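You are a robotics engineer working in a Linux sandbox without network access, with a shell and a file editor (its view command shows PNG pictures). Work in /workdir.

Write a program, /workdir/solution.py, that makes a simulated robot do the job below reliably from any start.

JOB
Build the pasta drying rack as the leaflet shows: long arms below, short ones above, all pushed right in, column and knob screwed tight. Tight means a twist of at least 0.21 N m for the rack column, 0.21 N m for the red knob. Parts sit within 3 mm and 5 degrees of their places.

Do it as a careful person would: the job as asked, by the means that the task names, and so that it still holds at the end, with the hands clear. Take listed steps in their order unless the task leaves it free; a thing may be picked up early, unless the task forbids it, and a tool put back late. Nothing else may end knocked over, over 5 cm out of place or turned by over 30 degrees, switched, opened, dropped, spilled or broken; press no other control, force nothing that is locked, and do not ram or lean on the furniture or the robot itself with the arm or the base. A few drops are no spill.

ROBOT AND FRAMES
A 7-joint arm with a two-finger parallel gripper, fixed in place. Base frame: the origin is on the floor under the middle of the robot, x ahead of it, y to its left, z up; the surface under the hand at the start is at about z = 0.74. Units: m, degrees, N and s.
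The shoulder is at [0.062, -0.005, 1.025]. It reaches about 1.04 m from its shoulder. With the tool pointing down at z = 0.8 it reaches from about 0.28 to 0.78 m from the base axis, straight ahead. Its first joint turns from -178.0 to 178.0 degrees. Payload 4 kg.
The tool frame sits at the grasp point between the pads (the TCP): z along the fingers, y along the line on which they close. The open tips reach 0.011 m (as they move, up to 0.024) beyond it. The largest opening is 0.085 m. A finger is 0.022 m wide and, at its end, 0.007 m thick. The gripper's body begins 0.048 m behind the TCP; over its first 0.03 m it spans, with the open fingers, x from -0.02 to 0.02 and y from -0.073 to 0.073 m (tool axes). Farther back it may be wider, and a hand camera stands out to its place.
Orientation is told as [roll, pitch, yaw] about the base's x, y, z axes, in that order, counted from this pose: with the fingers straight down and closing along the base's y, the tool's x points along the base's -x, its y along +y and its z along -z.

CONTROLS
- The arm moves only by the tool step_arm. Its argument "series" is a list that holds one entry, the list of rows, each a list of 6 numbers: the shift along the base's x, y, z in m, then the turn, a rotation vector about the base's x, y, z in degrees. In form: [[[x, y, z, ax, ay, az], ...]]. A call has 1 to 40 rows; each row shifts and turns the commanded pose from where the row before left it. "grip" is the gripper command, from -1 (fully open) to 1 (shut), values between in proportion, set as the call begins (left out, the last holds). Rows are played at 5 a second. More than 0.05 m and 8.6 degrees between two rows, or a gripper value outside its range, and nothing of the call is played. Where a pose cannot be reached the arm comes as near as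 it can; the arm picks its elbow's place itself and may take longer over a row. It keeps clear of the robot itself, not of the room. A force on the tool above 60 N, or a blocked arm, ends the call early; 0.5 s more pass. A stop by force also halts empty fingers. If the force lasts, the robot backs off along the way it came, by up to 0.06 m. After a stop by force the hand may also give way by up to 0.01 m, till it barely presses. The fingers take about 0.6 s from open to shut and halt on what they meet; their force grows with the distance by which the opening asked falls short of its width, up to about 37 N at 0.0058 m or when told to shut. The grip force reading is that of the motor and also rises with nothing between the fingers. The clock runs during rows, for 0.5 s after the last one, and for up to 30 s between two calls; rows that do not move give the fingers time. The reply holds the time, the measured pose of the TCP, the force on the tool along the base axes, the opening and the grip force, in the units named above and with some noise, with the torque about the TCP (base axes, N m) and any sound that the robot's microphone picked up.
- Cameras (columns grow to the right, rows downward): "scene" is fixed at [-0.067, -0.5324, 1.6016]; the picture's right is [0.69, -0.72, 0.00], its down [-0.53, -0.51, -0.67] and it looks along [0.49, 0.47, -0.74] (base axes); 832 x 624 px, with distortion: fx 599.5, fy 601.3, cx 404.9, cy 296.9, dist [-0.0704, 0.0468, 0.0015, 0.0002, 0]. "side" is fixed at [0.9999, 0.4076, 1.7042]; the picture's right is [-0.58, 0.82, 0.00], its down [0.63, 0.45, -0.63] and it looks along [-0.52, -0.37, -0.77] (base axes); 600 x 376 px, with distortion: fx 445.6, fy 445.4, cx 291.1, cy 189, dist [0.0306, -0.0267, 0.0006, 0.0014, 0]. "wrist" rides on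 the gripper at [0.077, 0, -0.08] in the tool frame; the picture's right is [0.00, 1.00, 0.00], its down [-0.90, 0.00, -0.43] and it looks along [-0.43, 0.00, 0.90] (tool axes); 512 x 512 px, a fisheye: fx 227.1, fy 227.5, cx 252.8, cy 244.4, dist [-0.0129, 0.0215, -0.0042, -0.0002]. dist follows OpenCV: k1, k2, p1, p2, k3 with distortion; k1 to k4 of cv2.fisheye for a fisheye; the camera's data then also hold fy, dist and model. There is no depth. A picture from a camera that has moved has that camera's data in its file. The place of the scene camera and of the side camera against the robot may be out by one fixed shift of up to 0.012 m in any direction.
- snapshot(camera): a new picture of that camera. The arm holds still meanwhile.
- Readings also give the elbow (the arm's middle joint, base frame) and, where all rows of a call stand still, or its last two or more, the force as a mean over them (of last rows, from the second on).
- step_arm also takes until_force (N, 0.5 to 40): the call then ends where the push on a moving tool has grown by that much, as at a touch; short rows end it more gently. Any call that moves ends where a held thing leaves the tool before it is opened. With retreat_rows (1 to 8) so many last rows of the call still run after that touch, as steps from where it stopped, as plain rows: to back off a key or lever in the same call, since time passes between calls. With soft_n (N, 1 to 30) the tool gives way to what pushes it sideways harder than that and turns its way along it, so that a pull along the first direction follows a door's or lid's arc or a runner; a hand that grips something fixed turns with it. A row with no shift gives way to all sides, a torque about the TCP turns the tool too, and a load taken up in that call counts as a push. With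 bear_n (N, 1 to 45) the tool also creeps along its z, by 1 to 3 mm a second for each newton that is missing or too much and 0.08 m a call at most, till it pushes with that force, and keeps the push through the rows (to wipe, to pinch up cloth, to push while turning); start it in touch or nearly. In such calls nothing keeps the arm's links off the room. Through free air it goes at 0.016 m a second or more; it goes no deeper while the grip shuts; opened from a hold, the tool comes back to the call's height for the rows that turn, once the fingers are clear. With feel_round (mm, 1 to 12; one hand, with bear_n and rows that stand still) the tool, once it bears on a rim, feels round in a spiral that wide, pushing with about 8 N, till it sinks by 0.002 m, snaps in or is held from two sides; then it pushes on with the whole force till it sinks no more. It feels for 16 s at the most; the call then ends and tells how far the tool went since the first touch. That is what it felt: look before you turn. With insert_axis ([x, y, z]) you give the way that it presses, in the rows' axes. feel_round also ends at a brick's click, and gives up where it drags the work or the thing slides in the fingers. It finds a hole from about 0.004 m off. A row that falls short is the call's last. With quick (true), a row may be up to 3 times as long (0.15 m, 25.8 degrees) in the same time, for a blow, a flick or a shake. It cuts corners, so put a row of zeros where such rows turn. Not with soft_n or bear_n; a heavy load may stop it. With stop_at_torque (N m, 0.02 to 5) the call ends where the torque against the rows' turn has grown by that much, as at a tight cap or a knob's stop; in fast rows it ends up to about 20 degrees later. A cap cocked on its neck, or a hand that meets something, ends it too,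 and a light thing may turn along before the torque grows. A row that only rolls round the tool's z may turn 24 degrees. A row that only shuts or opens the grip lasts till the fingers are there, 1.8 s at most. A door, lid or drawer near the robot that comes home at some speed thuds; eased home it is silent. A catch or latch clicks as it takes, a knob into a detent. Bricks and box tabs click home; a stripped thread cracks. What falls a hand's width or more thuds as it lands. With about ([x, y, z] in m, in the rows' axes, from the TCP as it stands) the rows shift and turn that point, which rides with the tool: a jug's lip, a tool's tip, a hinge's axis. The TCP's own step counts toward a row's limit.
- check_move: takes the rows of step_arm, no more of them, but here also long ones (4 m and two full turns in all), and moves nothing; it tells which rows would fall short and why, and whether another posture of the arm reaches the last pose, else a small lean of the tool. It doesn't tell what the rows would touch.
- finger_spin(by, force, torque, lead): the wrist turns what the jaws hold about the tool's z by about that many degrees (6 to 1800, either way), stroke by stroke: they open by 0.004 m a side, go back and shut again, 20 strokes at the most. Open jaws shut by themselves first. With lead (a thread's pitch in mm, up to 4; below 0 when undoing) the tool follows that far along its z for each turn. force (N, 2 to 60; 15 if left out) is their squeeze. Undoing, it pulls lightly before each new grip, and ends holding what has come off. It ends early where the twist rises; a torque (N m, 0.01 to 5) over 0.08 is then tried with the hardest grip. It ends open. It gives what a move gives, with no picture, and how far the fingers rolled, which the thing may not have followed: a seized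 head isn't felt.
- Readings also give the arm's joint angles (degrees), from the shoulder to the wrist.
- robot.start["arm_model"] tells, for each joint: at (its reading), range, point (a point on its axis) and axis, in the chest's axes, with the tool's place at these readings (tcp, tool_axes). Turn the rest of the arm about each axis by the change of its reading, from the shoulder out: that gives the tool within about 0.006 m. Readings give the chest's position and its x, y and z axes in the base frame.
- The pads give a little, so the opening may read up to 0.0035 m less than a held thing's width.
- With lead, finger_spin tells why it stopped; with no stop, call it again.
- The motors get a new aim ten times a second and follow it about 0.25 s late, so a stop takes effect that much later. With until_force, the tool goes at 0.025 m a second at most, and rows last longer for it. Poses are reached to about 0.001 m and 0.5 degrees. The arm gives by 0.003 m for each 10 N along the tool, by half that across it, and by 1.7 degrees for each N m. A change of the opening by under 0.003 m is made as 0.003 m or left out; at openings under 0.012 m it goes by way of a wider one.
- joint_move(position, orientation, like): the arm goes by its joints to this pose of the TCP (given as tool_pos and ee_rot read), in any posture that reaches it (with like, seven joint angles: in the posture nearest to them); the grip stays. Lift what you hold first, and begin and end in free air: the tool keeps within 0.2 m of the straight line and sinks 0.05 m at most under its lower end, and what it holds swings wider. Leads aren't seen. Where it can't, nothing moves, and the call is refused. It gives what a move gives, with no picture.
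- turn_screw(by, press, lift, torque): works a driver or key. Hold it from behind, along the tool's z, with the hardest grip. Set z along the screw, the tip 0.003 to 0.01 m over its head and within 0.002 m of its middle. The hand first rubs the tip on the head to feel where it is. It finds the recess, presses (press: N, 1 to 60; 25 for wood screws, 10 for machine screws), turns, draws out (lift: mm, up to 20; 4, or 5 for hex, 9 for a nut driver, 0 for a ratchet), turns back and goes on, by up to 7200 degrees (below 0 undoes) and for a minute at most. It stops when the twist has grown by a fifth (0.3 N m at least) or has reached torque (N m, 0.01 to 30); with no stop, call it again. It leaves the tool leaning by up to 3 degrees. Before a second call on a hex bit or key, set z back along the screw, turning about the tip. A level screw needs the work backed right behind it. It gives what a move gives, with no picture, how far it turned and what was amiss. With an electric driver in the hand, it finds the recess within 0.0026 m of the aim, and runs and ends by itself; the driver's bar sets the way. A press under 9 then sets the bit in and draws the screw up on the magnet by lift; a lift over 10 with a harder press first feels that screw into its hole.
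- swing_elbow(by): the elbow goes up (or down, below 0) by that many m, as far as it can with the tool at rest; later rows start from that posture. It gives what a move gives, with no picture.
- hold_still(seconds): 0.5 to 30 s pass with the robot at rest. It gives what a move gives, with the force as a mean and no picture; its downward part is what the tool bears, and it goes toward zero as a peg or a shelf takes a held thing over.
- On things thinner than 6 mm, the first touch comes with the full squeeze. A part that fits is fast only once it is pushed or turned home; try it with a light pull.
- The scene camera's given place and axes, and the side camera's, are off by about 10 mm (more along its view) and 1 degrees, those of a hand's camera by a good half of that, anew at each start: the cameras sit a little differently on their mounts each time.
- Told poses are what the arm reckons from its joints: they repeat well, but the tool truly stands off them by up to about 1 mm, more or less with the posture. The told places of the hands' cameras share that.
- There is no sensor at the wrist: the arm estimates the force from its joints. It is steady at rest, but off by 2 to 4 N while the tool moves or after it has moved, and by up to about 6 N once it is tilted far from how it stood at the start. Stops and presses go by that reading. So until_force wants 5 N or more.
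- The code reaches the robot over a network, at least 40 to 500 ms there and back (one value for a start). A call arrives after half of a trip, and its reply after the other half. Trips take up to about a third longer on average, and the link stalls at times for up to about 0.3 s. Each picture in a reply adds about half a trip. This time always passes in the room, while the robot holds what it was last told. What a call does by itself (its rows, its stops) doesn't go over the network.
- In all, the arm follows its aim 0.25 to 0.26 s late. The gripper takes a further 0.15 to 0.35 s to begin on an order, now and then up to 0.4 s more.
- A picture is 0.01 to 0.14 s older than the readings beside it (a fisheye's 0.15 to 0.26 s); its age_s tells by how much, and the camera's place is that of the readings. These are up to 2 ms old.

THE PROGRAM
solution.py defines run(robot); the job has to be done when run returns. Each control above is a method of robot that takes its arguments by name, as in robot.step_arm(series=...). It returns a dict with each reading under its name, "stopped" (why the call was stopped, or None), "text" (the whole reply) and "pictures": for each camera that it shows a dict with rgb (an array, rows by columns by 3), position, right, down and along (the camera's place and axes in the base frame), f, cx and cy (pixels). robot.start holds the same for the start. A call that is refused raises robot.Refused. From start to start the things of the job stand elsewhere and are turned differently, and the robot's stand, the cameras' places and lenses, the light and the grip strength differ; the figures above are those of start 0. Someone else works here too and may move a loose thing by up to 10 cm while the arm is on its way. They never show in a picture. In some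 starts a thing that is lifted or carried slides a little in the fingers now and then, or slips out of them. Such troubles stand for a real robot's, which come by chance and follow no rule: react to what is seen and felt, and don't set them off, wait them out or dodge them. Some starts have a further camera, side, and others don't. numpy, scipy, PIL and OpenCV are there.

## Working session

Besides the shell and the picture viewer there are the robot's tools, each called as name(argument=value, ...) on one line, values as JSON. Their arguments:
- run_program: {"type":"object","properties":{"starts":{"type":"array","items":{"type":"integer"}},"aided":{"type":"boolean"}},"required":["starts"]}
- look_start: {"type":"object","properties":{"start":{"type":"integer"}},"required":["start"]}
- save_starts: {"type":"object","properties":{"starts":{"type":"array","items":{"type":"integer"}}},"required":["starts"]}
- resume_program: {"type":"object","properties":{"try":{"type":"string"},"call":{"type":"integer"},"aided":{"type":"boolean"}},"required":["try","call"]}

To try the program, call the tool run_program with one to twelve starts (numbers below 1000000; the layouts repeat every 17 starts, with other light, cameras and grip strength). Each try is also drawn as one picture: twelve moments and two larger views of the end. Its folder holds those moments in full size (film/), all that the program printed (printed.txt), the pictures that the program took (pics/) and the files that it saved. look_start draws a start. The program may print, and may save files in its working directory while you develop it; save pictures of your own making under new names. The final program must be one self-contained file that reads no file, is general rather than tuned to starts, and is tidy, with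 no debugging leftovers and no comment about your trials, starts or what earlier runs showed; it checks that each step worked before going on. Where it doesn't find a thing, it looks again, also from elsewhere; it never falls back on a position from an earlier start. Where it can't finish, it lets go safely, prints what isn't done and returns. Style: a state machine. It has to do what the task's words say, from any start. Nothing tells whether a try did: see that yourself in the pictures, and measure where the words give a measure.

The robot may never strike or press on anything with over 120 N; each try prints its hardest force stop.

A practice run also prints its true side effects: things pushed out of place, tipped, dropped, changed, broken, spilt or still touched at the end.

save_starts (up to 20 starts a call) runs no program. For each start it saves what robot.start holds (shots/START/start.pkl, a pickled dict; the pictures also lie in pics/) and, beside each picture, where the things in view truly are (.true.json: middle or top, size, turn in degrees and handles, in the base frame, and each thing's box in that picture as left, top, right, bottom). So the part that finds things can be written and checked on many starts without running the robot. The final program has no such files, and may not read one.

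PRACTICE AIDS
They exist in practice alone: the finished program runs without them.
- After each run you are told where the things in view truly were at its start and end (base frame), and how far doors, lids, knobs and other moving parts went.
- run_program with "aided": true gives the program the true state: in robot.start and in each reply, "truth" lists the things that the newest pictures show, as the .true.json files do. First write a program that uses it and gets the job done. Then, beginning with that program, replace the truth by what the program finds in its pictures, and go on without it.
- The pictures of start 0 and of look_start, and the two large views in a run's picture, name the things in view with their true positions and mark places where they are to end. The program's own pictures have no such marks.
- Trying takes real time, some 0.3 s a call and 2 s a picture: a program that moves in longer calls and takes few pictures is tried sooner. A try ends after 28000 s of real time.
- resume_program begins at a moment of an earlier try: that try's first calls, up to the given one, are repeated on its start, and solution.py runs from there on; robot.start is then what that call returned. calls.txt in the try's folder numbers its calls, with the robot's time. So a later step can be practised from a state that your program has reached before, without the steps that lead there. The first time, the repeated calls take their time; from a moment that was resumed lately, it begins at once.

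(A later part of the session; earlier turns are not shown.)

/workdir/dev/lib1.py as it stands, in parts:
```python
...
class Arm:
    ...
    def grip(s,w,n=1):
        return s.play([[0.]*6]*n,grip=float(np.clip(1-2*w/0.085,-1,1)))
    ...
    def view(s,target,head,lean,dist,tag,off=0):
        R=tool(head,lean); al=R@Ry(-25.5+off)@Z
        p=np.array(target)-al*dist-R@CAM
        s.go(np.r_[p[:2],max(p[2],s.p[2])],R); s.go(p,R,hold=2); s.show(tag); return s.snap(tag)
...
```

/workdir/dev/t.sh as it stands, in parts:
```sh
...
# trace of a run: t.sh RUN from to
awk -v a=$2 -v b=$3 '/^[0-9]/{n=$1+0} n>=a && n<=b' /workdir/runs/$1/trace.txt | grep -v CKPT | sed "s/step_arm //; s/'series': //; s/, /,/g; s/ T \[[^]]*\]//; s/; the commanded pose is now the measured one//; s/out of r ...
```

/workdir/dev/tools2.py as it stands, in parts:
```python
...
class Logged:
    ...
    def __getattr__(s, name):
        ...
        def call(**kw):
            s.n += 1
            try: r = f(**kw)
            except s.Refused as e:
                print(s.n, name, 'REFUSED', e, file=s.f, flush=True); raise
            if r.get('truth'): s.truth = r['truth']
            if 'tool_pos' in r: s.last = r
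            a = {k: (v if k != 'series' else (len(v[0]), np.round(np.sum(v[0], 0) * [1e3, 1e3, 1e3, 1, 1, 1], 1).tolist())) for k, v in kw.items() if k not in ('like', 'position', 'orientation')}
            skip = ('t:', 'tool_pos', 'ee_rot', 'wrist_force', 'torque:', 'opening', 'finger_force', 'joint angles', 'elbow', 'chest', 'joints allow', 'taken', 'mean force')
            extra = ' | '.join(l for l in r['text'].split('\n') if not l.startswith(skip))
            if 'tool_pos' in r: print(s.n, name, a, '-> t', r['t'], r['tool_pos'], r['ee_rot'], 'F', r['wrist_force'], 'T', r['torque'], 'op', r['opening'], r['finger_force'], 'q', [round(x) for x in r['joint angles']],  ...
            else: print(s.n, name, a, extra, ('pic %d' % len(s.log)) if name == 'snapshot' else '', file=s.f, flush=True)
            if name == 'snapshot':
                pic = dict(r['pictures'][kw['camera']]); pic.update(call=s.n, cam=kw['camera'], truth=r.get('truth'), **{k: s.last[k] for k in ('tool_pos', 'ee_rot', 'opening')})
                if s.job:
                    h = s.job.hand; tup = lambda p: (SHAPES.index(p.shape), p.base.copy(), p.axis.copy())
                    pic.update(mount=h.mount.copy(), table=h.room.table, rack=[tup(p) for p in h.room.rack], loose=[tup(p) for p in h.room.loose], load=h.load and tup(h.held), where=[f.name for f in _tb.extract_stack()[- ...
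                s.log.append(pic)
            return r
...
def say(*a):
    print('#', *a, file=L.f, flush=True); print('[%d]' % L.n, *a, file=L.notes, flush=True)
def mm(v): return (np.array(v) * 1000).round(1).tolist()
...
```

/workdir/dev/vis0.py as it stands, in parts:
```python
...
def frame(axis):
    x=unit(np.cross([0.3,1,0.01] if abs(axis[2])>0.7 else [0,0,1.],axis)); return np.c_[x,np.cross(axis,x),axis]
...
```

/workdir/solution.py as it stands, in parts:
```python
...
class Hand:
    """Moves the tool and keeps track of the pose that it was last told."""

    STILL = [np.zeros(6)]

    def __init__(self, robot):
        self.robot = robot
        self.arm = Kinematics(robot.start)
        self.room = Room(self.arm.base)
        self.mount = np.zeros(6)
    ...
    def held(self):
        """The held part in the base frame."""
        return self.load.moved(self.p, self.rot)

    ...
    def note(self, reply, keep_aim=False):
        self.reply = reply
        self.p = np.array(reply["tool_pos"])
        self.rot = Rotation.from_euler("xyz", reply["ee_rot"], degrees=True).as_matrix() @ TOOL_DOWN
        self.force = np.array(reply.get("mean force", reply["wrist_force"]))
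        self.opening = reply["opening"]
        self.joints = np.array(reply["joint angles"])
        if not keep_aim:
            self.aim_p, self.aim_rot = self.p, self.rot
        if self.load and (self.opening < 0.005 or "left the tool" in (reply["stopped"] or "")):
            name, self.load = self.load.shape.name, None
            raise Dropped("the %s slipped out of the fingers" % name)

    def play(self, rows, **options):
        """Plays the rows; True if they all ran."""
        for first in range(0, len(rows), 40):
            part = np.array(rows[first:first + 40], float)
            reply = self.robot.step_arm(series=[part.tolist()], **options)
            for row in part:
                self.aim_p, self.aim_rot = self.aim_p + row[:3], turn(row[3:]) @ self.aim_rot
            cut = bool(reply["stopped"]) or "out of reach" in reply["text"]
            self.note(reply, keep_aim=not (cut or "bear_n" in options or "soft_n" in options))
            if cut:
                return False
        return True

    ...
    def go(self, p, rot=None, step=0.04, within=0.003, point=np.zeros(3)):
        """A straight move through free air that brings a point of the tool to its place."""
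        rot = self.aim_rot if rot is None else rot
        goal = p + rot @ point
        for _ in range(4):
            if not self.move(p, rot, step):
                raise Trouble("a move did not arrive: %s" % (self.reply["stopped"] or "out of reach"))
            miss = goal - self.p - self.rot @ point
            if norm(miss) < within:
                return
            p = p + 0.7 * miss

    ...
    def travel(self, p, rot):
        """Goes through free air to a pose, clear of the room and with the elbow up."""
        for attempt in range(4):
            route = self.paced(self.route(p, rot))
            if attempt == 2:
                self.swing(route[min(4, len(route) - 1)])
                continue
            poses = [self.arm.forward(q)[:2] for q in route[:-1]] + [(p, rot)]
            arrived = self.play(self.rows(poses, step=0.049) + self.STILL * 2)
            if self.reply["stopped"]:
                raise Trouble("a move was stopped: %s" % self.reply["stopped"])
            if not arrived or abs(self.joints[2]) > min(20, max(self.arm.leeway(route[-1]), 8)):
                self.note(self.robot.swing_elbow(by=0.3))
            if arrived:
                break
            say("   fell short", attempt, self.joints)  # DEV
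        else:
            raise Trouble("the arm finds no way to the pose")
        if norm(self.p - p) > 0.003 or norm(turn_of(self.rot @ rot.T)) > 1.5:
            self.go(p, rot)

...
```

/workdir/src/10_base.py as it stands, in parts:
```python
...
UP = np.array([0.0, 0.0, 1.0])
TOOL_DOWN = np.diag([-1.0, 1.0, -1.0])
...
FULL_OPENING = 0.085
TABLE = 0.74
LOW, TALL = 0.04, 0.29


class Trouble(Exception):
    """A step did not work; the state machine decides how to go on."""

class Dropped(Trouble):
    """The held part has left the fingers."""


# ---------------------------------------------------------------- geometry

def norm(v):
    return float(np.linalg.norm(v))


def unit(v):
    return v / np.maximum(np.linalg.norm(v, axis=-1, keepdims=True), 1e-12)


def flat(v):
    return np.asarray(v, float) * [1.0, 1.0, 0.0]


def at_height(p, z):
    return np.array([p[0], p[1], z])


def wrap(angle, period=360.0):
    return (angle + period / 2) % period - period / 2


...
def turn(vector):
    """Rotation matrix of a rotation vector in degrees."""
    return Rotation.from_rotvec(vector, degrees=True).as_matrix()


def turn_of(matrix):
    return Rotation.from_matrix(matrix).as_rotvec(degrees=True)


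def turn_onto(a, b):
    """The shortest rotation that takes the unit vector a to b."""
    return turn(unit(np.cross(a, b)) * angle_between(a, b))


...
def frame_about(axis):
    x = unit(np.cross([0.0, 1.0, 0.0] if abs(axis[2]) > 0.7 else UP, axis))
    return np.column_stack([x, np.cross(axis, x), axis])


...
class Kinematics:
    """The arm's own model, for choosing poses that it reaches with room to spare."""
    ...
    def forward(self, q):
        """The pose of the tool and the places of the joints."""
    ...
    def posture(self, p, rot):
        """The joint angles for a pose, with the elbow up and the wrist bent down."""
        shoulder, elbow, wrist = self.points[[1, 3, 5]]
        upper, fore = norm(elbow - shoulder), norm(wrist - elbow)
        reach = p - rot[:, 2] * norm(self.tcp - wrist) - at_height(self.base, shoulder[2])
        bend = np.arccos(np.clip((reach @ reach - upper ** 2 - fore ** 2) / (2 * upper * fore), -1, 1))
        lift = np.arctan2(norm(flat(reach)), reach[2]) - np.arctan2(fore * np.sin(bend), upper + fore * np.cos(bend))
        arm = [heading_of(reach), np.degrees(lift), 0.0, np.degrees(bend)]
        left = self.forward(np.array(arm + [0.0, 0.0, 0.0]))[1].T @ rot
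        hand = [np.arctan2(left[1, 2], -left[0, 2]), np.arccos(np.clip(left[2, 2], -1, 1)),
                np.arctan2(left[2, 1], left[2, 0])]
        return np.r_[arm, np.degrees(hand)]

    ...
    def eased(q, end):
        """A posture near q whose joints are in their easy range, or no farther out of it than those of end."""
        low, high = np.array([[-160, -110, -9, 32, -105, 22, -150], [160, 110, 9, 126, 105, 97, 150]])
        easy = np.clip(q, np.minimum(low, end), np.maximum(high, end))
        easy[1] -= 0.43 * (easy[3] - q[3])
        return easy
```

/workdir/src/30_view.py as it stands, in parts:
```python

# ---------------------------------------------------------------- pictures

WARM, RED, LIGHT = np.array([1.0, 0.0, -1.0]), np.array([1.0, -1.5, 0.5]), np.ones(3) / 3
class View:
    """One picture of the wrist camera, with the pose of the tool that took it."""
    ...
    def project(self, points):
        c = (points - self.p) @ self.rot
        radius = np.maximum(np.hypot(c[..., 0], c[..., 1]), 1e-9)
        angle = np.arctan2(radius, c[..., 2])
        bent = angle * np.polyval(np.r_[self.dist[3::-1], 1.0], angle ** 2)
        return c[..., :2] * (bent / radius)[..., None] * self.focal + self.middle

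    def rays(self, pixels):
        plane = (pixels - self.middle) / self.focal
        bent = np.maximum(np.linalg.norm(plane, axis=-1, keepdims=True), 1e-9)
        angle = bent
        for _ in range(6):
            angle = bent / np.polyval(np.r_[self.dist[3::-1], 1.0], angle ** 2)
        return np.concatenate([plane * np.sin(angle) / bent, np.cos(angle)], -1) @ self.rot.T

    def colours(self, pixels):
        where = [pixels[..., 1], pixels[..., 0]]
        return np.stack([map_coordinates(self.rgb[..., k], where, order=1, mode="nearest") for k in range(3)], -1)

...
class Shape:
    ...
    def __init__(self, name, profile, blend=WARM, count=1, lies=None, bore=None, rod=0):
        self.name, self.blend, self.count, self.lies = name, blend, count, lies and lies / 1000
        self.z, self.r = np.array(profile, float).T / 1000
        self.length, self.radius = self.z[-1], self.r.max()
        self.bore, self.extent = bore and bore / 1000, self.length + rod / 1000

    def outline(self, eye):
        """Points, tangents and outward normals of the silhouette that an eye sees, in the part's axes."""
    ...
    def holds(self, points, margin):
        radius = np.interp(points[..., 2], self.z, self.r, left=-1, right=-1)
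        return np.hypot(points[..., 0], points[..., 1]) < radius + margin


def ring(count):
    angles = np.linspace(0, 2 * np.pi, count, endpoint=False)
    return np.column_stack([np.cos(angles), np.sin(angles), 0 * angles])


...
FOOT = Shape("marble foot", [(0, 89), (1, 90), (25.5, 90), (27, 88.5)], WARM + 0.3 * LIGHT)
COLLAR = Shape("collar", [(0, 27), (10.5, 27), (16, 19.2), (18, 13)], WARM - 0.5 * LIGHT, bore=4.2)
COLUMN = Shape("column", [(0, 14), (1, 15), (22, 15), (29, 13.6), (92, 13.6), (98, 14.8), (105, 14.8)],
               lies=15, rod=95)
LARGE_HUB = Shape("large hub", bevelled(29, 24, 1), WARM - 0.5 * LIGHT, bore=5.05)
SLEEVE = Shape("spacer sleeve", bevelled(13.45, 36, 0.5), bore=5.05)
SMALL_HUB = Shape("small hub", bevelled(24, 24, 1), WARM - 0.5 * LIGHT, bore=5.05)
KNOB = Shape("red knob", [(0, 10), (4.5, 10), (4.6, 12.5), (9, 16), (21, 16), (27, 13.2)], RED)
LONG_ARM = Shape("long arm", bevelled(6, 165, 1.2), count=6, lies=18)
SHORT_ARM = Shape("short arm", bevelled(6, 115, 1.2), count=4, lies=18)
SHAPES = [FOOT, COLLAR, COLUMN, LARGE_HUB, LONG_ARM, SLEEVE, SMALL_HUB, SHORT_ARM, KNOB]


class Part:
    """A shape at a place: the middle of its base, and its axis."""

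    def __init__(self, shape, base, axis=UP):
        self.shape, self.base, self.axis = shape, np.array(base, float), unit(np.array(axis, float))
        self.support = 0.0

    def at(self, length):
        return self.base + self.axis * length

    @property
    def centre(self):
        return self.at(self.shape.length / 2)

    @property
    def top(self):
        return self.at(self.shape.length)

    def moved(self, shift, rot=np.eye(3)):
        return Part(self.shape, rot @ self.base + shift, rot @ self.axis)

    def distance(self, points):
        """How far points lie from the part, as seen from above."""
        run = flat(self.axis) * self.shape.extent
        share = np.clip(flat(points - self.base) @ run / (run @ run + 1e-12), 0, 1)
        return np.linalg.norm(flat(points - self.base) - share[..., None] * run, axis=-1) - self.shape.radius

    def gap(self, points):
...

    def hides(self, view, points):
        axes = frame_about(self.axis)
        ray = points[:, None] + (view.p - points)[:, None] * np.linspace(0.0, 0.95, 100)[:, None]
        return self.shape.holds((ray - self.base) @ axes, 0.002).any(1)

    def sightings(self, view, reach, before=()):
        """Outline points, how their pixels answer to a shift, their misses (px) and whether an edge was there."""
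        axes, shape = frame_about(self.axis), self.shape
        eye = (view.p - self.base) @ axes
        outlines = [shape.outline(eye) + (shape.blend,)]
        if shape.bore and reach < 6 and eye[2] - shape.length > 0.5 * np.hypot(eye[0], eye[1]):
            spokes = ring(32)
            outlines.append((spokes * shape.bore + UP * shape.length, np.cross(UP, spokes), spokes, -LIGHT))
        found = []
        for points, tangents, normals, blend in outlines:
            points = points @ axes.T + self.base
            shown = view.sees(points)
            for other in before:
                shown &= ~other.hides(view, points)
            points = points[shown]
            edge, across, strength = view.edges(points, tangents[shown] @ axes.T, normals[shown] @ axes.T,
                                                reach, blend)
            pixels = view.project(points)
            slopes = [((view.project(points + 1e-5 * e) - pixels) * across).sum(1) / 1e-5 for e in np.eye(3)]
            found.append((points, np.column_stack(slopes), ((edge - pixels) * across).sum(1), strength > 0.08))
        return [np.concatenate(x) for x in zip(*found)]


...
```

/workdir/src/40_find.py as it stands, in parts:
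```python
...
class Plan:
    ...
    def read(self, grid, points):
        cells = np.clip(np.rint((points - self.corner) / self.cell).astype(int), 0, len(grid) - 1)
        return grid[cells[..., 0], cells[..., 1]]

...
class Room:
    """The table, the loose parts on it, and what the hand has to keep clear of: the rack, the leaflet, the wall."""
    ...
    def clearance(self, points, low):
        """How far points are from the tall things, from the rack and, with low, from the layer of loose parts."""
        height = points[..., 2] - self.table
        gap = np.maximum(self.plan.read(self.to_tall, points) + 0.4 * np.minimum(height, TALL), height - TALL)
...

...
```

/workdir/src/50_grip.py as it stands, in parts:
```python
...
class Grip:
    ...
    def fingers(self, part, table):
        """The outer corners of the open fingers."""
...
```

```bash
cd /workdir && cp -r src /tmp/src_old && python3 - <<'E'
import re
def sub(path, old, new, count=1):
    s=open(path).read(); assert old in s, (path, old); open(path,'w').write(s.replace(old,new,count))
# ---- base
sub('src/10_base.py','''LOW, TALL = 0.04, 0.29
''','''LOW, TALL = 0.04, 0.29
LEAFLET_LEAN = 0.4
''')
sub('src/10_base.py','''class Dropped(Trouble):
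    """The held part has left the fingers."""
''','''class Dropped(Trouble):
    """The held part has left the fingers."""


class Slid(Trouble):
    """The held part has moved so far between the pads that it needs a new grip."""


class Hopeless(Trouble):
    """Trying again would not help."""
''')
# ---- view
sub('src/30_view.py','''    def colours(self, pixels):''','''    def colours_at(self, points):
        return self.colours(self.project(points))

    def colours(self, pixels):''')
sub('src/30_view.py','''    def rays(self, pixels):
        plane = (pixels - self.middle) / self.focal
        bent = np.maximum(np.linalg.norm(plane, axis=-1, keepdims=True), 1e-9)
        angle = bent
        for _ in range(6):
            angle = bent / np.polyval(np.r_[self.dist[3::-1], 1.0], angle ** 2)
        return np.concatenate([plane * np.sin(angle) / bent, np.cos(angle)], -1) @ self.rot.T

''','')
sub('src/30_view.py','''        self.bore, self.extent = bore and bore / 1000, self.length + rod / 1000
''','''        self.bore, self.extent = bore and bore / 1000, self.length + rod / 1000
        self.reversible = np.allclose(self.r, self.r[::-1])
''')
sub('src/30_view.py','''SHAPES = [FOOT, COLLAR, COLUMN, LARGE_HUB, LONG_ARM, SLEEVE, SMALL_HUB, SHORT_ARM, KNOB]
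''','''SHAPES = [FOOT, COLLAR, COLUMN, LARGE_HUB, LONG_ARM, SLEEVE, SMALL_HUB, SHORT_ARM, KNOB]
HUB_OF = {LONG_ARM: LARGE_HUB, SHORT_ARM: SMALL_HUB}
''')
sub('src/30_view.py','''    def moved(self, shift, rot=np.eye(3)):
        return Part(self.shape, rot @ self.base + shift, rot @ self.axis)
''','''    @property
    def lying(self):
        return abs(self.axis[2]) < 0.7

    def moved(self, shift, rot=np.eye(3)):
        return Part(self.shape, rot @ self.base + shift, rot @ self.axis)

    def reversed(self):
        return Part(self.shape, self.top, -self.axis)
''')
sub('src/30_view.py','''    def hides(self, view, points):
        axes = frame_about(self.axis)
        ray = points[:, None] + (view.p - points)[:, None] * np.linspace(0.0, 0.95, 100)[:, None]
        return self.shape.holds((ray - self.base) @ axes, 0.002).any(1)
''','''    def hides(self, eye, points):
        """Which points the part hides from an eye."""
        ray = points[:, None] + (eye - points)[:, None] * np.linspace(0.0, 0.95, 80)[:, None]
        return self.shape.holds((ray - self.base) @ frame_about(self.axis), 0.002).any(1)
''')
sub('src/30_view.py','other.hides(view, points)','other.hides(view.p, points)')
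sub('src/30_view.py','''        if shape.bore and reach < 6 and eye[2] - shape.length > 0.5 * np.hypot(eye[0], eye[1]):
            spokes = ring(32)
            outlines.append((spokes * shape.bore + UP * shape.length, np.cross(UP, spokes), spokes, -LIGHT))
''','''        if shape.bore and reach < 6 and abs(eye[2]) - shape.length > 0.5 * np.hypot(eye[0], eye[1]):
            spokes, face = ring(32), UP * shape.length * (eye[2] > 0)
            outlines.append((spokes * shape.bore + face, np.cross(UP, spokes), spokes, -LIGHT))
''')
E
cat > src/20_hand.py <<'E'


class Hand:
    """Moves the tool and keeps track of the pose that it was last told."""

    STILL = [np.zeros(6)]

    def __init__(self, robot):
        self.robot = robot
        self.arm = Kinematics(robot.start)
        self.room = Room(self.arm.base)
        self.mount = np.zeros(6)
        self.load = self.lost = None
        self.wary = False
        self.note(robot.start)

    @property
    def held(self):
        """The held part in the base frame."""
        return self.load.moved(self.p, self.rot)

    def hold(self, part):
        """Notes that the fingers have shut on a part, which sets its axis midway between the pads."""
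        load = part.moved(-self.rot.T @ self.p, self.rot.T)
        self.load = Part(part.shape, load.base * [1, 0, 1], load.axis * [1, 0, 1])

    def placing(self, point, place, axis, seed):
        """The pose near the axes seed that gives the held part this axis, with its point (tool axes) at a place."""
        rot = turn_onto(seed @ self.load.axis, axis) @ seed
        return place - rot @ point, rot

    def note(self, reply, keep_aim=False):
        self.reply = reply
        self.p = np.array(reply["tool_pos"])
        self.rot = Rotation.from_euler("xyz", reply["ee_rot"], degrees=True).as_matrix() @ TOOL_DOWN
        self.force = np.array(reply.get("mean force", reply["wrist_force"]))  # DEV
        self.opening = reply["opening"]
        self.joints = np.array(reply["joint angles"])
        if not keep_aim:
            self.aim_p, self.aim_rot = self.p, self.rot
        if self.load and (self.opening < 0.005 or "left the tool" in (reply["stopped"] or "")):
            self.lost, self.load = self.held, None
            raise Dropped("the %s slipped out of the fingers" % self.lost.shape.name)

    def play(self, rows, **options):
        """Plays the rows; True if they all ran."""
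        for first in range(0, len(rows), 40):
            part = np.array(rows[first:first + 40], float)
            reply = self.robot.step_arm(series=[part.tolist()], **options)
            for row in part:
                self.aim_p, self.aim_rot = self.aim_p + row[:3], turn(row[3:]) @ self.aim_rot
            cut = bool(reply["stopped"]) or "out of reach" in reply["text"]
            self.note(reply, keep_aim=not (cut or "bear_n" in options))
            if cut:
                return False
        return True

    def follow(self, poses, step=0.04, **options):
        """Goes in straight lines through the poses and settles there; True if nothing stopped it."""
        rows, (p0, rot0) = [], (self.aim_p, self.aim_rot)
        for p, rot in poses:
            shift, spin = p - p0, turn_of(rot @ rot0.T)
            count = max(1, int(np.ceil(max(norm(shift) / step, norm(spin) / 8.4))))
            rows, p0, rot0 = rows + [np.r_[shift, spin] / count] * count, p, rot
        return self.play(rows + self.STILL * 2, **options)

    def shift(self, by, step=0.02, **options):
        return self.follow([(self.aim_p + by, self.aim_rot)], step, **options)

    def go(self, p, rot, within=0.003, point=np.zeros(3)):
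        """A straight move through free air that brings a point of the tool to its place."""
        goal = p + rot @ point
        for _ in range(4):
            if not self.follow([(p, rot)], 0.025):
                raise Trouble("a move did not arrive: %s" % (self.reply["stopped"] or "out of reach"))
            miss = goal - self.p - self.rot @ point
            if norm(miss) < within:
                return
            p = p + 0.7 * miss

    def gaps(self, postures, low):
        """For each posture, the room round balls that cover the forearm, the gripper and what it holds."""
        half = self.opening / 2 + 0.005
        balls = [(0, 0.05, -0.05, 0.025), (0, -0.05, -0.05, 0.025), (0, 0, -0.09, 0.042), (0.078, 0, -0.09, 0.022),
                 (0, 0, -0.17, 0.07), (0, 0, -0.26, 0.055), (0, half, 0.005, 0.015), (0, -half, 0.005, 0.015)]
        if self.load:
            balls += [(*self.load.at(s), self.load.shape.radius) for s in np.linspace(0, self.load.shape.extent, 8)]
        balls, middles = np.array(balls), []
        for p, rot, joints in map(self.arm.forward, postures):
            forearm = joints[5] + np.outer([0.0, 0.3, 0.6, 1.0], joints[3] - joints[5])
            middles.append(np.vstack([forearm, balls[:, :3] @ rot.T + p]))
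        return self.room.clearance(np.array(middles), low) - np.r_[[0.055] * 4, balls[:, 3]]

    def ease(self, poses):
        """How well the arm takes these poses, in degrees of leeway; a lack of room counts against it."""
        postures = [self.arm.posture(*pose) for pose in poses]
        leeway = min(self.arm.leeway(q) for q in postures)
        if leeway < -8:
            return leeway - 1000
        gaps = self.gaps(postures, low=False)[:, :10]
        lack = (np.maximum(0.025 - gaps, 0) + 8 * np.maximum(-gaps, 0)).sum(1).max()
        return min(4 * leeway, leeway, 20 + 0.1 * leeway) - 500 * lack - 0.02 * abs(postures[0][6] - self.joints[6])

    def lead_out(self, q, back, aside, height):
        """Postures that lead from one: back along the tool, away from the rack, and up to a height over the table."""
        p, rot = self.arm.forward(q)[:2]
        places = [p - rot[:, 2] * back]
        away = flat(places[0] - self.room.rack[0].base) if self.room.rack else UP
        places.append(places[0] + unit(away - 0.02 * flat(rot[:, 2])) * aside * (norm(away) < 0.35))
        places.append(at_height(places[1], max(places[1][2], self.room.table + height)))
        return [self.arm.eased(q + wrap(self.arm.posture(place, rot) - q), q) for place in places]

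    def lack(self, corners):
        """The postures along a chain of them, and how much room they lack at the worst place."""
        route = corners[:1] + [a + (b - a) * t for a, b in zip(corners, corners[1:])
                               for t in np.linspace(0, 1, 2 + int(np.abs(b - a).max() / 2.5))[1:]]
        gaps = self.gaps(route, low=True)
        gone = np.r_[0, np.cumsum(np.abs(np.diff(route, axis=0)).max(1))][:, None]
        near_ends = np.minimum(gaps[0] + 0.001 * gone, gaps[-1] + 0.001 * (gone[-1] - gone)) - 0.004
        wanted = np.minimum(np.minimum(gaps[0], gaps[-1]).clip(0.01, 0.028), near_ends)
        return max(np.max(wanted - gaps), 0.0), route

    def route(self, p, rot):
        """Postures that lead to a pose: straight there if that is clear, or else round the rack or over the top."""
        first, last = self.arm.posture(self.aim_p, self.aim_rot), self.arm.posture(p, rot)
        first, routes = self.joints + wrap(first - self.joints), []
        heights = (0.0, 0.08, 0.12, 0.18, 0.25, 0.32, 0.38, 0.44)[6 * self.wary:]
        exits = ((0.0, 0.0), (0.0, 0.06), (0.06, 0.0), (0.0, 0.12))
        for height, leave, enter in product(heights, exits, exits):
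            routes.append(self.lack([first, *self.lead_out(first, *leave, height),
                                     *self.lead_out(last, *enter, height)[::-1], last]))
            if routes[-1][0] == 0:
                break
        lack, route = min(routes, key=lambda entry: entry[0])
        say("   route", len(routes), mm(lack)) if lack > 0 else None  # DEV
        if lack > 0.012:
            raise Trouble("there is no clear way for the hand")
        return route

    def paced(self, route):
        """The postures of a route that lie one row apart; a held part is carried more gently."""
        poses, (shift, spin) = [self.arm.forward(q)[:2] for q in route], (0.026, 6.5) if self.load else (0.044, 7.8)
        rows = np.cumsum([0] + [max(norm(b[0] - a[0]) / shift, norm(turn_of(b[1] @ a[1].T)) / spin, 1e-6)
                                for a, b in zip(poses, poses[1:])])
        marks = np.linspace(0, rows[-1], 2 + int(rows[-1]))[1:]
        return np.column_stack([np.interp(marks, rows, joint) for joint in np.transpose(route)])

    def travel(self, p, rot):
        """Goes through free air to a pose, clear of the room and with the elbow up."""
        for attempt in range(4):
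            route = self.paced(self.route(p, rot))
            if attempt == 2:
                self.change_posture(route[min(4, len(route) - 1)])
                continue
            arrived = self.follow([self.arm.forward(q)[:2] for q in route[:-1]] + [(p, rot)], step=0.049)
            self.wary = bool(self.reply["stopped"])
            if self.wary:
                raise Trouble("a move was stopped: %s" % self.reply["stopped"])
            if not arrived or abs(self.joints[2]) > min(20, max(self.arm.leeway(route[-1]), 8)):
                self.note(self.robot.swing_elbow(by=0.3))
            if arrived:
                break
            say("   fell short", attempt, self.joints)  # DEV
        else:
            raise Trouble("the arm finds no way to the pose")
        if norm(self.p - p) > 0.003 or norm(turn_of(self.rot @ rot.T)) > 1.5:
            self.go(p, rot)

    def change_posture(self, q):
        p, rot = self.arm.forward(q)[:2]
        angles = Rotation.from_matrix(rot @ TOOL_DOWN).as_euler("xyz", degrees=True)
        self.note(self.robot.joint_move(position=p.tolist(), orientation=angles.tolist(), like=q.tolist()))

    def open_to(self, width):
        self.play(self.STILL, grip=float(np.clip(1 - 2 * width / FULL_OPENING, -1, 1)))

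    def release(self, wider):
        """Lets go of the held part and gives it as it was left."""
        part, self.load = self.held, None
        self.open_to(self.opening + wider)
        return part

    def look(self):
        return View(self.robot.snapshot(camera="wrist")["pictures"]["wrist"], self)
E
python3 - <<'E'
import pickle
print(pickle.load(open('/tmp/mount17.pkl','rb')))
E
```

```text
(array([ 0.00204413,  0.00381656, -0.00134603, -0.00637565, -0.00558799,
       -0.00119607]), np.float64(0.7386101538805642))
```

```bash
cd /workdir; wc -l src/*.py dev/*; cat src/10_base.py src/20_hand.py
```

```text
   158 src/10_base.py
   184 src/20_hand.py
   252 src/30_view.py
   188 src/40_find.py
    57 src/50_grip.py
   495 src/60_job.py
    40 dev/ba0.py
    46 dev/ba1.py
    47 dev/ba2.py
    25 dev/body_arm.py
    25 dev/body_push.py
    48 dev/exp1.py
    36 dev/geo.py
    32 dev/lib0.py
   111 dev/lib1.py
    25 dev/lib_exp.py
     1 dev/mk.sh
    10 dev/mont.py
     3 dev/n.sh
    39 dev/off.py
     3 dev/t.sh
    46 dev/tools.py
    81 dev/tools2.py
    74 dev/vis0.py
  2026 total
from collections import Counter
from itertools import product

import cv2
import numpy as np
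from scipy.ndimage import map_coordinates
from scipy.spatial.transform import Rotation

UP = np.array([0.0, 0.0, 1.0])
TOOL_DOWN = np.diag([-1.0, 1.0, -1.0])
CAMERA_AT = np.array([0.0773, 0.0, -0.0799])
CAMERA_AXES = np.array([[0.0, 1.0, 0.0], [-0.9028, 0.0, -0.43], [-0.43, 0.0, 0.9028]]).T
FULL_OPENING = 0.085
TABLE = 0.74
LOW, TALL = 0.04, 0.29
LEAFLET_LEAN = 0.4


class Trouble(Exception):
    """A step did not work; the state machine decides how to go on."""


class Dropped(Trouble):
    """The held part has left the fingers."""


class Slid(Trouble):
    """The held part has moved so far between the pads that it needs a new grip."""


class Hopeless(Trouble):
    """Trying again would not help."""


# ---------------------------------------------------------------- geometry

def norm(v):
    return float(np.linalg.norm(v))


def unit(v):
    return v / np.maximum(np.linalg.norm(v, axis=-1, keepdims=True), 1e-12)


def flat(v):
    return np.asarray(v, float) * [1.0, 1.0, 0.0]


def at_height(p, z):
    return np.array([p[0], p[1], z])


def wrap(angle, period=360.0):
    return (angle + period / 2) % period - period / 2


def toward(heading):
    return np.array([np.cos(np.radians(heading)), np.sin(np.radians(heading)), 0.0])


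def heading_of(v):
    return float(np.degrees(np.arctan2(v[1], v[0])))


def turn(vector):
    """Rotation matrix of a rotation vector in degrees."""
    return Rotation.from_rotvec(vector, degrees=True).as_matrix()


def turn_of(matrix):
    return Rotation.from_matrix(matrix).as_rotvec(degrees=True)


def turn_onto(a, b):
    """The shortest rotation that takes the unit vector a to b."""
    return turn(unit(np.cross(a, b)) * angle_between(a, b))


def angle_between(a, b):
    return float(np.degrees(np.arctan2(norm(np.cross(a, b)), np.dot(a, b))))


def frame_about(axis):
    x = unit(np.cross([0.0, 1.0, 0.0] if abs(axis[2]) > 0.7 else UP, axis))
    return np.column_stack([x, np.cross(axis, x), axis])


def tool_frame(heading, lean=0.0, roll=0.0):
    """Tool axes with the camera's side toward heading, the fingers leaning that way and rolled about it."""
    return turn(UP * heading) @ turn([roll, 0, 0]) @ turn([0, -lean, 0]) @ np.diag([1.0, -1.0, -1.0])


def tool_heading(rot):
    return heading_of(rot[:, 1]) + 90.0


def tip_reach(opening):
    """How far the finger tips stand beyond the TCP at this opening."""
    return 0.0243 - 0.05715 * (1 - np.sqrt(1 - (opening / 0.1143 - 0.092) ** 2))


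def low_corner(rot, opening):
    """From the TCP to the lowest edge of the pads."""
    return rot @ [-0.011 * np.sign(rot[2, 0]), 0.0, tip_reach(opening)]


# ---------------------------------------------------------------- the arm

class Kinematics:
    """The arm's own model, for choosing poses that it reaches with room to spare."""

    def __init__(self, start):
        model, chest = start["arm_model"], np.array(start["chest position"])
        self.zero = np.array(model["at"])
        self.limits = np.array(model["range"])
        self.points = np.array(model["point"]) + chest
        self.axes = unit(np.array(model["axis"]))
        self.tcp = np.array(model["tcp"]) + chest
        self.tool = np.array(model["tool_axes"]).T
        self.base = flat(self.points[0])

    def bearing(self, p):
        return heading_of(p - self.base)

    def forward(self, q):
        """The pose of the tool and the places of the joints."""
        rot, shift, points = np.eye(3), np.zeros(3), []
        for joint, point in zip(turn(self.axes * (q - self.zero)[:, None]), self.points):
            points.append(rot @ point + shift)
            shift = shift + rot @ (point - joint @ point)
            rot = rot @ joint
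        return rot @ self.tcp + shift, rot @ self.tool, np.array(points)

    def posture(self, p, rot):
        """The joint angles for a pose, with the elbow up and the wrist bent down."""
        shoulder, elbow, wrist = self.points[[1, 3, 5]]
        upper, fore = norm(elbow - shoulder), norm(wrist - elbow)
        reach = p - rot[:, 2] * norm(self.tcp - wrist) - at_height(self.base, shoulder[2])
        bend = np.arccos(np.clip((reach @ reach - upper ** 2 - fore ** 2) / (2 * upper * fore), -1, 1))
        lift = np.arctan2(norm(flat(reach)), reach[2]) - np.arctan2(fore * np.sin(bend), upper + fore * np.cos(bend))
        arm = [heading_of(reach), np.degrees(lift), 0.0, np.degrees(bend)]
        left = self.forward(np.array(arm + [0.0, 0.0, 0.0]))[1].T @ rot
        hand = [np.arctan2(left[1, 2], -left[0, 2]), np.arccos(np.clip(left[2, 2], -1, 1)),
                np.arctan2(left[2, 1], left[2, 0])]
        return np.r_[arm, np.degrees(hand)]

    def leeway(self, q):
        """The degrees that a posture keeps from the joints' ends and from a straight elbow or wrist."""
        ends = min(np.min(q - self.limits[:, 0]), np.min(self.limits[:, 1] - q))
        return min(ends, q[3] - 12, q[5] - 4, 125 - abs(q[4]))

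    @staticmethod
    def eased(q, end):
        """A posture near q whose joints are in their easy range, or no farther out of it than those of end."""
        low, high = np.array([[-160, -110, -9, 32, -105, 22, -150], [160, 110, 9, 126, 105, 97, 150]])
        easy = np.clip(q, np.minimum(low, end), np.maximum(high, end))
        easy[1] -= 0.43 * (easy[3] - q[3])
        return easy


class Hand:
    """Moves the tool and keeps track of the pose that it was last told."""

    STILL = [np.zeros(6)]

    def __init__(self, robot):
        self.robot = robot
        self.arm = Kinematics(robot.start)
        self.room = Room(self.arm.base)
        self.mount = np.zeros(6)
        self.load = self.lost = None
        self.wary = False
        self.note(robot.start)

    @property
    def held(self):
        """The held part in the base frame."""
        return self.load.moved(self.p, self.rot)

    def hold(self, part):
        """Notes that the fingers have shut on a part, which sets its axis midway between the pads."""
        load = part.moved(-self.rot.T @ self.p, self.rot.T)
        self.load = Part(part.shape, load.base * [1, 0, 1], load.axis * [1, 0, 1])

    def placing(self, point, place, axis, seed):
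        """The pose near the axes seed that gives the held part this axis, with its point (tool axes) at a place."""
        rot = turn_onto(seed @ self.load.axis, axis) @ seed
        return place - rot @ point, rot

    def note(self, reply, keep_aim=False):
        self.reply = reply
        self.p = np.array(reply["tool_pos"])
        self.rot = Rotation.from_euler("xyz", reply["ee_rot"], degrees=True).as_matrix() @ TOOL_DOWN
        self.force = np.array(reply.get("mean force", reply["wrist_force"]))  # DEV
        self.opening = reply["opening"]
        self.joints = np.array(reply["joint angles"])
        if not keep_aim:
            self.aim_p, self.aim_rot = self.p, self.rot
        if self.load and (self.opening < 0.005 or "left the tool" in (reply["stopped"] or "")):
            self.lost, self.load = self.held, None
            raise Dropped("the %s slipped out of the fingers" % self.lost.shape.name)

    def play(self, rows, **options):
        """Plays the rows; True if they all ran."""
        for first in range(0, len(rows), 40):
            part = np.array(rows[first:first + 40], float)
            reply = self.robot.step_arm(series=[part.tolist()], **options)
            for row in part:
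                self.aim_p, self.aim_rot = self.aim_p + row[:3], turn(row[3:]) @ self.aim_rot
            cut = bool(reply["stopped"]) or "out of reach" in reply["text"]
            self.note(reply, keep_aim=not (cut or "bear_n" in options))
            if cut:
                return False
        return True

    def follow(self, poses, step=0.04, **options):
        """Goes in straight lines through the poses and settles there; True if nothing stopped it."""
        rows, (p0, rot0) = [], (self.aim_p, self.aim_rot)
        for p, rot in poses:
            shift, spin = p - p0, turn_of(rot @ rot0.T)
            count = max(1, int(np.ceil(max(norm(shift) / step, norm(spin) / 8.4))))
            rows, p0, rot0 = rows + [np.r_[shift, spin] / count] * count, p, rot
        return self.play(rows + self.STILL * 2, **options)

    def shift(self, by, step=0.02, **options):
        return self.follow([(self.aim_p + by, self.aim_rot)], step, **options)

    def go(self, p, rot, within=0.003, point=np.zeros(3)):
        """A straight move through free air that brings a point of the tool to its place."""
        goal = p + rot @ point
        for _ in range(4):
            if not self.follow([(p, rot)], 0.025):
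                raise Trouble("a move did not arrive: %s" % (self.reply["stopped"] or "out of reach"))
            miss = goal - self.p - self.rot @ point
            if norm(miss) < within:
                return
            p = p + 0.7 * miss

    def gaps(self, postures, low):
        """For each posture, the room round balls that cover the forearm, the gripper and what it holds."""
        half = self.opening / 2 + 0.005
        balls = [(0, 0.05, -0.05, 0.025), (0, -0.05, -0.05, 0.025), (0, 0, -0.09, 0.042), (0.078, 0, -0.09, 0.022),
                 (0, 0, -0.17, 0.07), (0, 0, -0.26, 0.055), (0, half, 0.005, 0.015), (0, -half, 0.005, 0.015)]
        if self.load:
            balls += [(*self.load.at(s), self.load.shape.radius) for s in np.linspace(0, self.load.shape.extent, 8)]
        balls, middles = np.array(balls), []
        for p, rot, joints in map(self.arm.forward, postures):
            forearm = joints[5] + np.outer([0.0, 0.3, 0.6, 1.0], joints[3] - joints[5])
            middles.append(np.vstack([forearm, balls[:, :3] @ rot.T + p]))
        return self.room.clearance(np.array(middles), low) - np.r_[[0.055] * 4, balls[:, 3]]

    def ease(self, poses):
        """How well the arm takes these poses, in degrees of leeway; a lack of room counts against it."""
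        postures = [self.arm.posture(*pose) for pose in poses]
        leeway = min(self.arm.leeway(q) for q in postures)
        if leeway < -8:
            return leeway - 1000
        gaps = self.gaps(postures, low=False)[:, :10]
        lack = (np.maximum(0.025 - gaps, 0) + 8 * np.maximum(-gaps, 0)).sum(1).max()
        return min(4 * leeway, leeway, 20 + 0.1 * leeway) - 500 * lack - 0.02 * abs(postures[0][6] - self.joints[6])

    def lead_out(self, q, back, aside, height):
        """Postures that lead from one: back along the tool, away from the rack, and up to a height over the table."""
        p, rot = self.arm.forward(q)[:2]
        places = [p - rot[:, 2] * back]
        away = flat(places[0] - self.room.rack[0].base) if self.room.rack else UP
        places.append(places[0] + unit(away - 0.02 * flat(rot[:, 2])) * aside * (norm(away) < 0.35))
        places.append(at_height(places[1], max(places[1][2], self.room.table + height)))
        return [self.arm.eased(q + wrap(self.arm.posture(place, rot) - q), q) for place in places]

    def lack(self, corners):
        """The postures along a chain of them, and how much room they lack at the worst place."""
        route = corners[:1] + [a + (b - a) * t for a, b in zip(corners, corners[1:])
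                               for t in np.linspace(0, 1, 2 + int(np.abs(b - a).max() / 2.5))[1:]]
        gaps = self.gaps(route, low=True)
        gone = np.r_[0, np.cumsum(np.abs(np.diff(route, axis=0)).max(1))][:, None]
        near_ends = np.minimum(gaps[0] + 0.001 * gone, gaps[-1] + 0.001 * (gone[-1] - gone)) - 0.004
        wanted = np.minimum(np.minimum(gaps[0], gaps[-1]).clip(0.01, 0.028), near_ends)
        return max(np.max(wanted - gaps), 0.0), route

    def route(self, p, rot):
        """Postures that lead to a pose: straight there if that is clear, or else round the rack or over the top."""
        first, last = self.arm.posture(self.aim_p, self.aim_rot), self.arm.posture(p, rot)
        first, routes = self.joints + wrap(first - self.joints), []
        heights = (0.0, 0.08, 0.12, 0.18, 0.25, 0.32, 0.38, 0.44)[6 * self.wary:]
        exits = ((0.0, 0.0), (0.0, 0.06), (0.06, 0.0), (0.0, 0.12))
        for height, leave, enter in product(heights, exits, exits):
            routes.append(self.lack([first, *self.lead_out(first, *leave, height),
                                     *self.lead_out(last, *enter, height)[::-1], last]))
            if routes[-1][0] == 0:
                break
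        lack, route = min(routes, key=lambda entry: entry[0])
        say("   route", len(routes), mm(lack)) if lack > 0 else None  # DEV
        if lack > 0.012:
            raise Trouble("there is no clear way for the hand")
        return route

    def paced(self, route):
        """The postures of a route that lie one row apart; a held part is carried more gently."""
        poses, (shift, spin) = [self.arm.forward(q)[:2] for q in route], (0.026, 6.5) if self.load else (0.044, 7.8)
        rows = np.cumsum([0] + [max(norm(b[0] - a[0]) / shift, norm(turn_of(b[1] @ a[1].T)) / spin, 1e-6)
                                for a, b in zip(poses, poses[1:])])
        marks = np.linspace(0, rows[-1], 2 + int(rows[-1]))[1:]
        return np.column_stack([np.interp(marks, rows, joint) for joint in np.transpose(route)])

    def travel(self, p, rot):
        """Goes through free air to a pose, clear of the room and with the elbow up."""
        for attempt in range(4):
            route = self.paced(self.route(p, rot))
            if attempt == 2:
                self.change_posture(route[min(4, len(route) - 1)])
                continue
            arrived = self.follow([self.arm.forward(q)[:2] for q in route[:-1]] + [(p, rot)], step=0.049)
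            self.wary = bool(self.reply["stopped"])
            if self.wary:
                raise Trouble("a move was stopped: %s" % self.reply["stopped"])
            if not arrived or abs(self.joints[2]) > min(20, max(self.arm.leeway(route[-1]), 8)):
                self.note(self.robot.swing_elbow(by=0.3))
            if arrived:
                break
            say("   fell short", attempt, self.joints)  # DEV
        else:
            raise Trouble("the arm finds no way to the pose")
        if norm(self.p - p) > 0.003 or norm(turn_of(self.rot @ rot.T)) > 1.5:
            self.go(p, rot)

    def change_posture(self, q):
        p, rot = self.arm.forward(q)[:2]
        angles = Rotation.from_matrix(rot @ TOOL_DOWN).as_euler("xyz", degrees=True)
        self.note(self.robot.joint_move(position=p.tolist(), orientation=angles.tolist(), like=q.tolist()))

    def open_to(self, width):
        self.play(self.STILL, grip=float(np.clip(1 - 2 * width / FULL_OPENING, -1, 1)))

    def release(self, wider):
        """Lets go of the held part and gives it as it was left."""
        part, self.load = self.held, None
        self.open_to(self.opening + wider)
        return part

    def look(self):
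        return View(self.robot.snapshot(camera="wrist")["pictures"]["wrist"], self)
```

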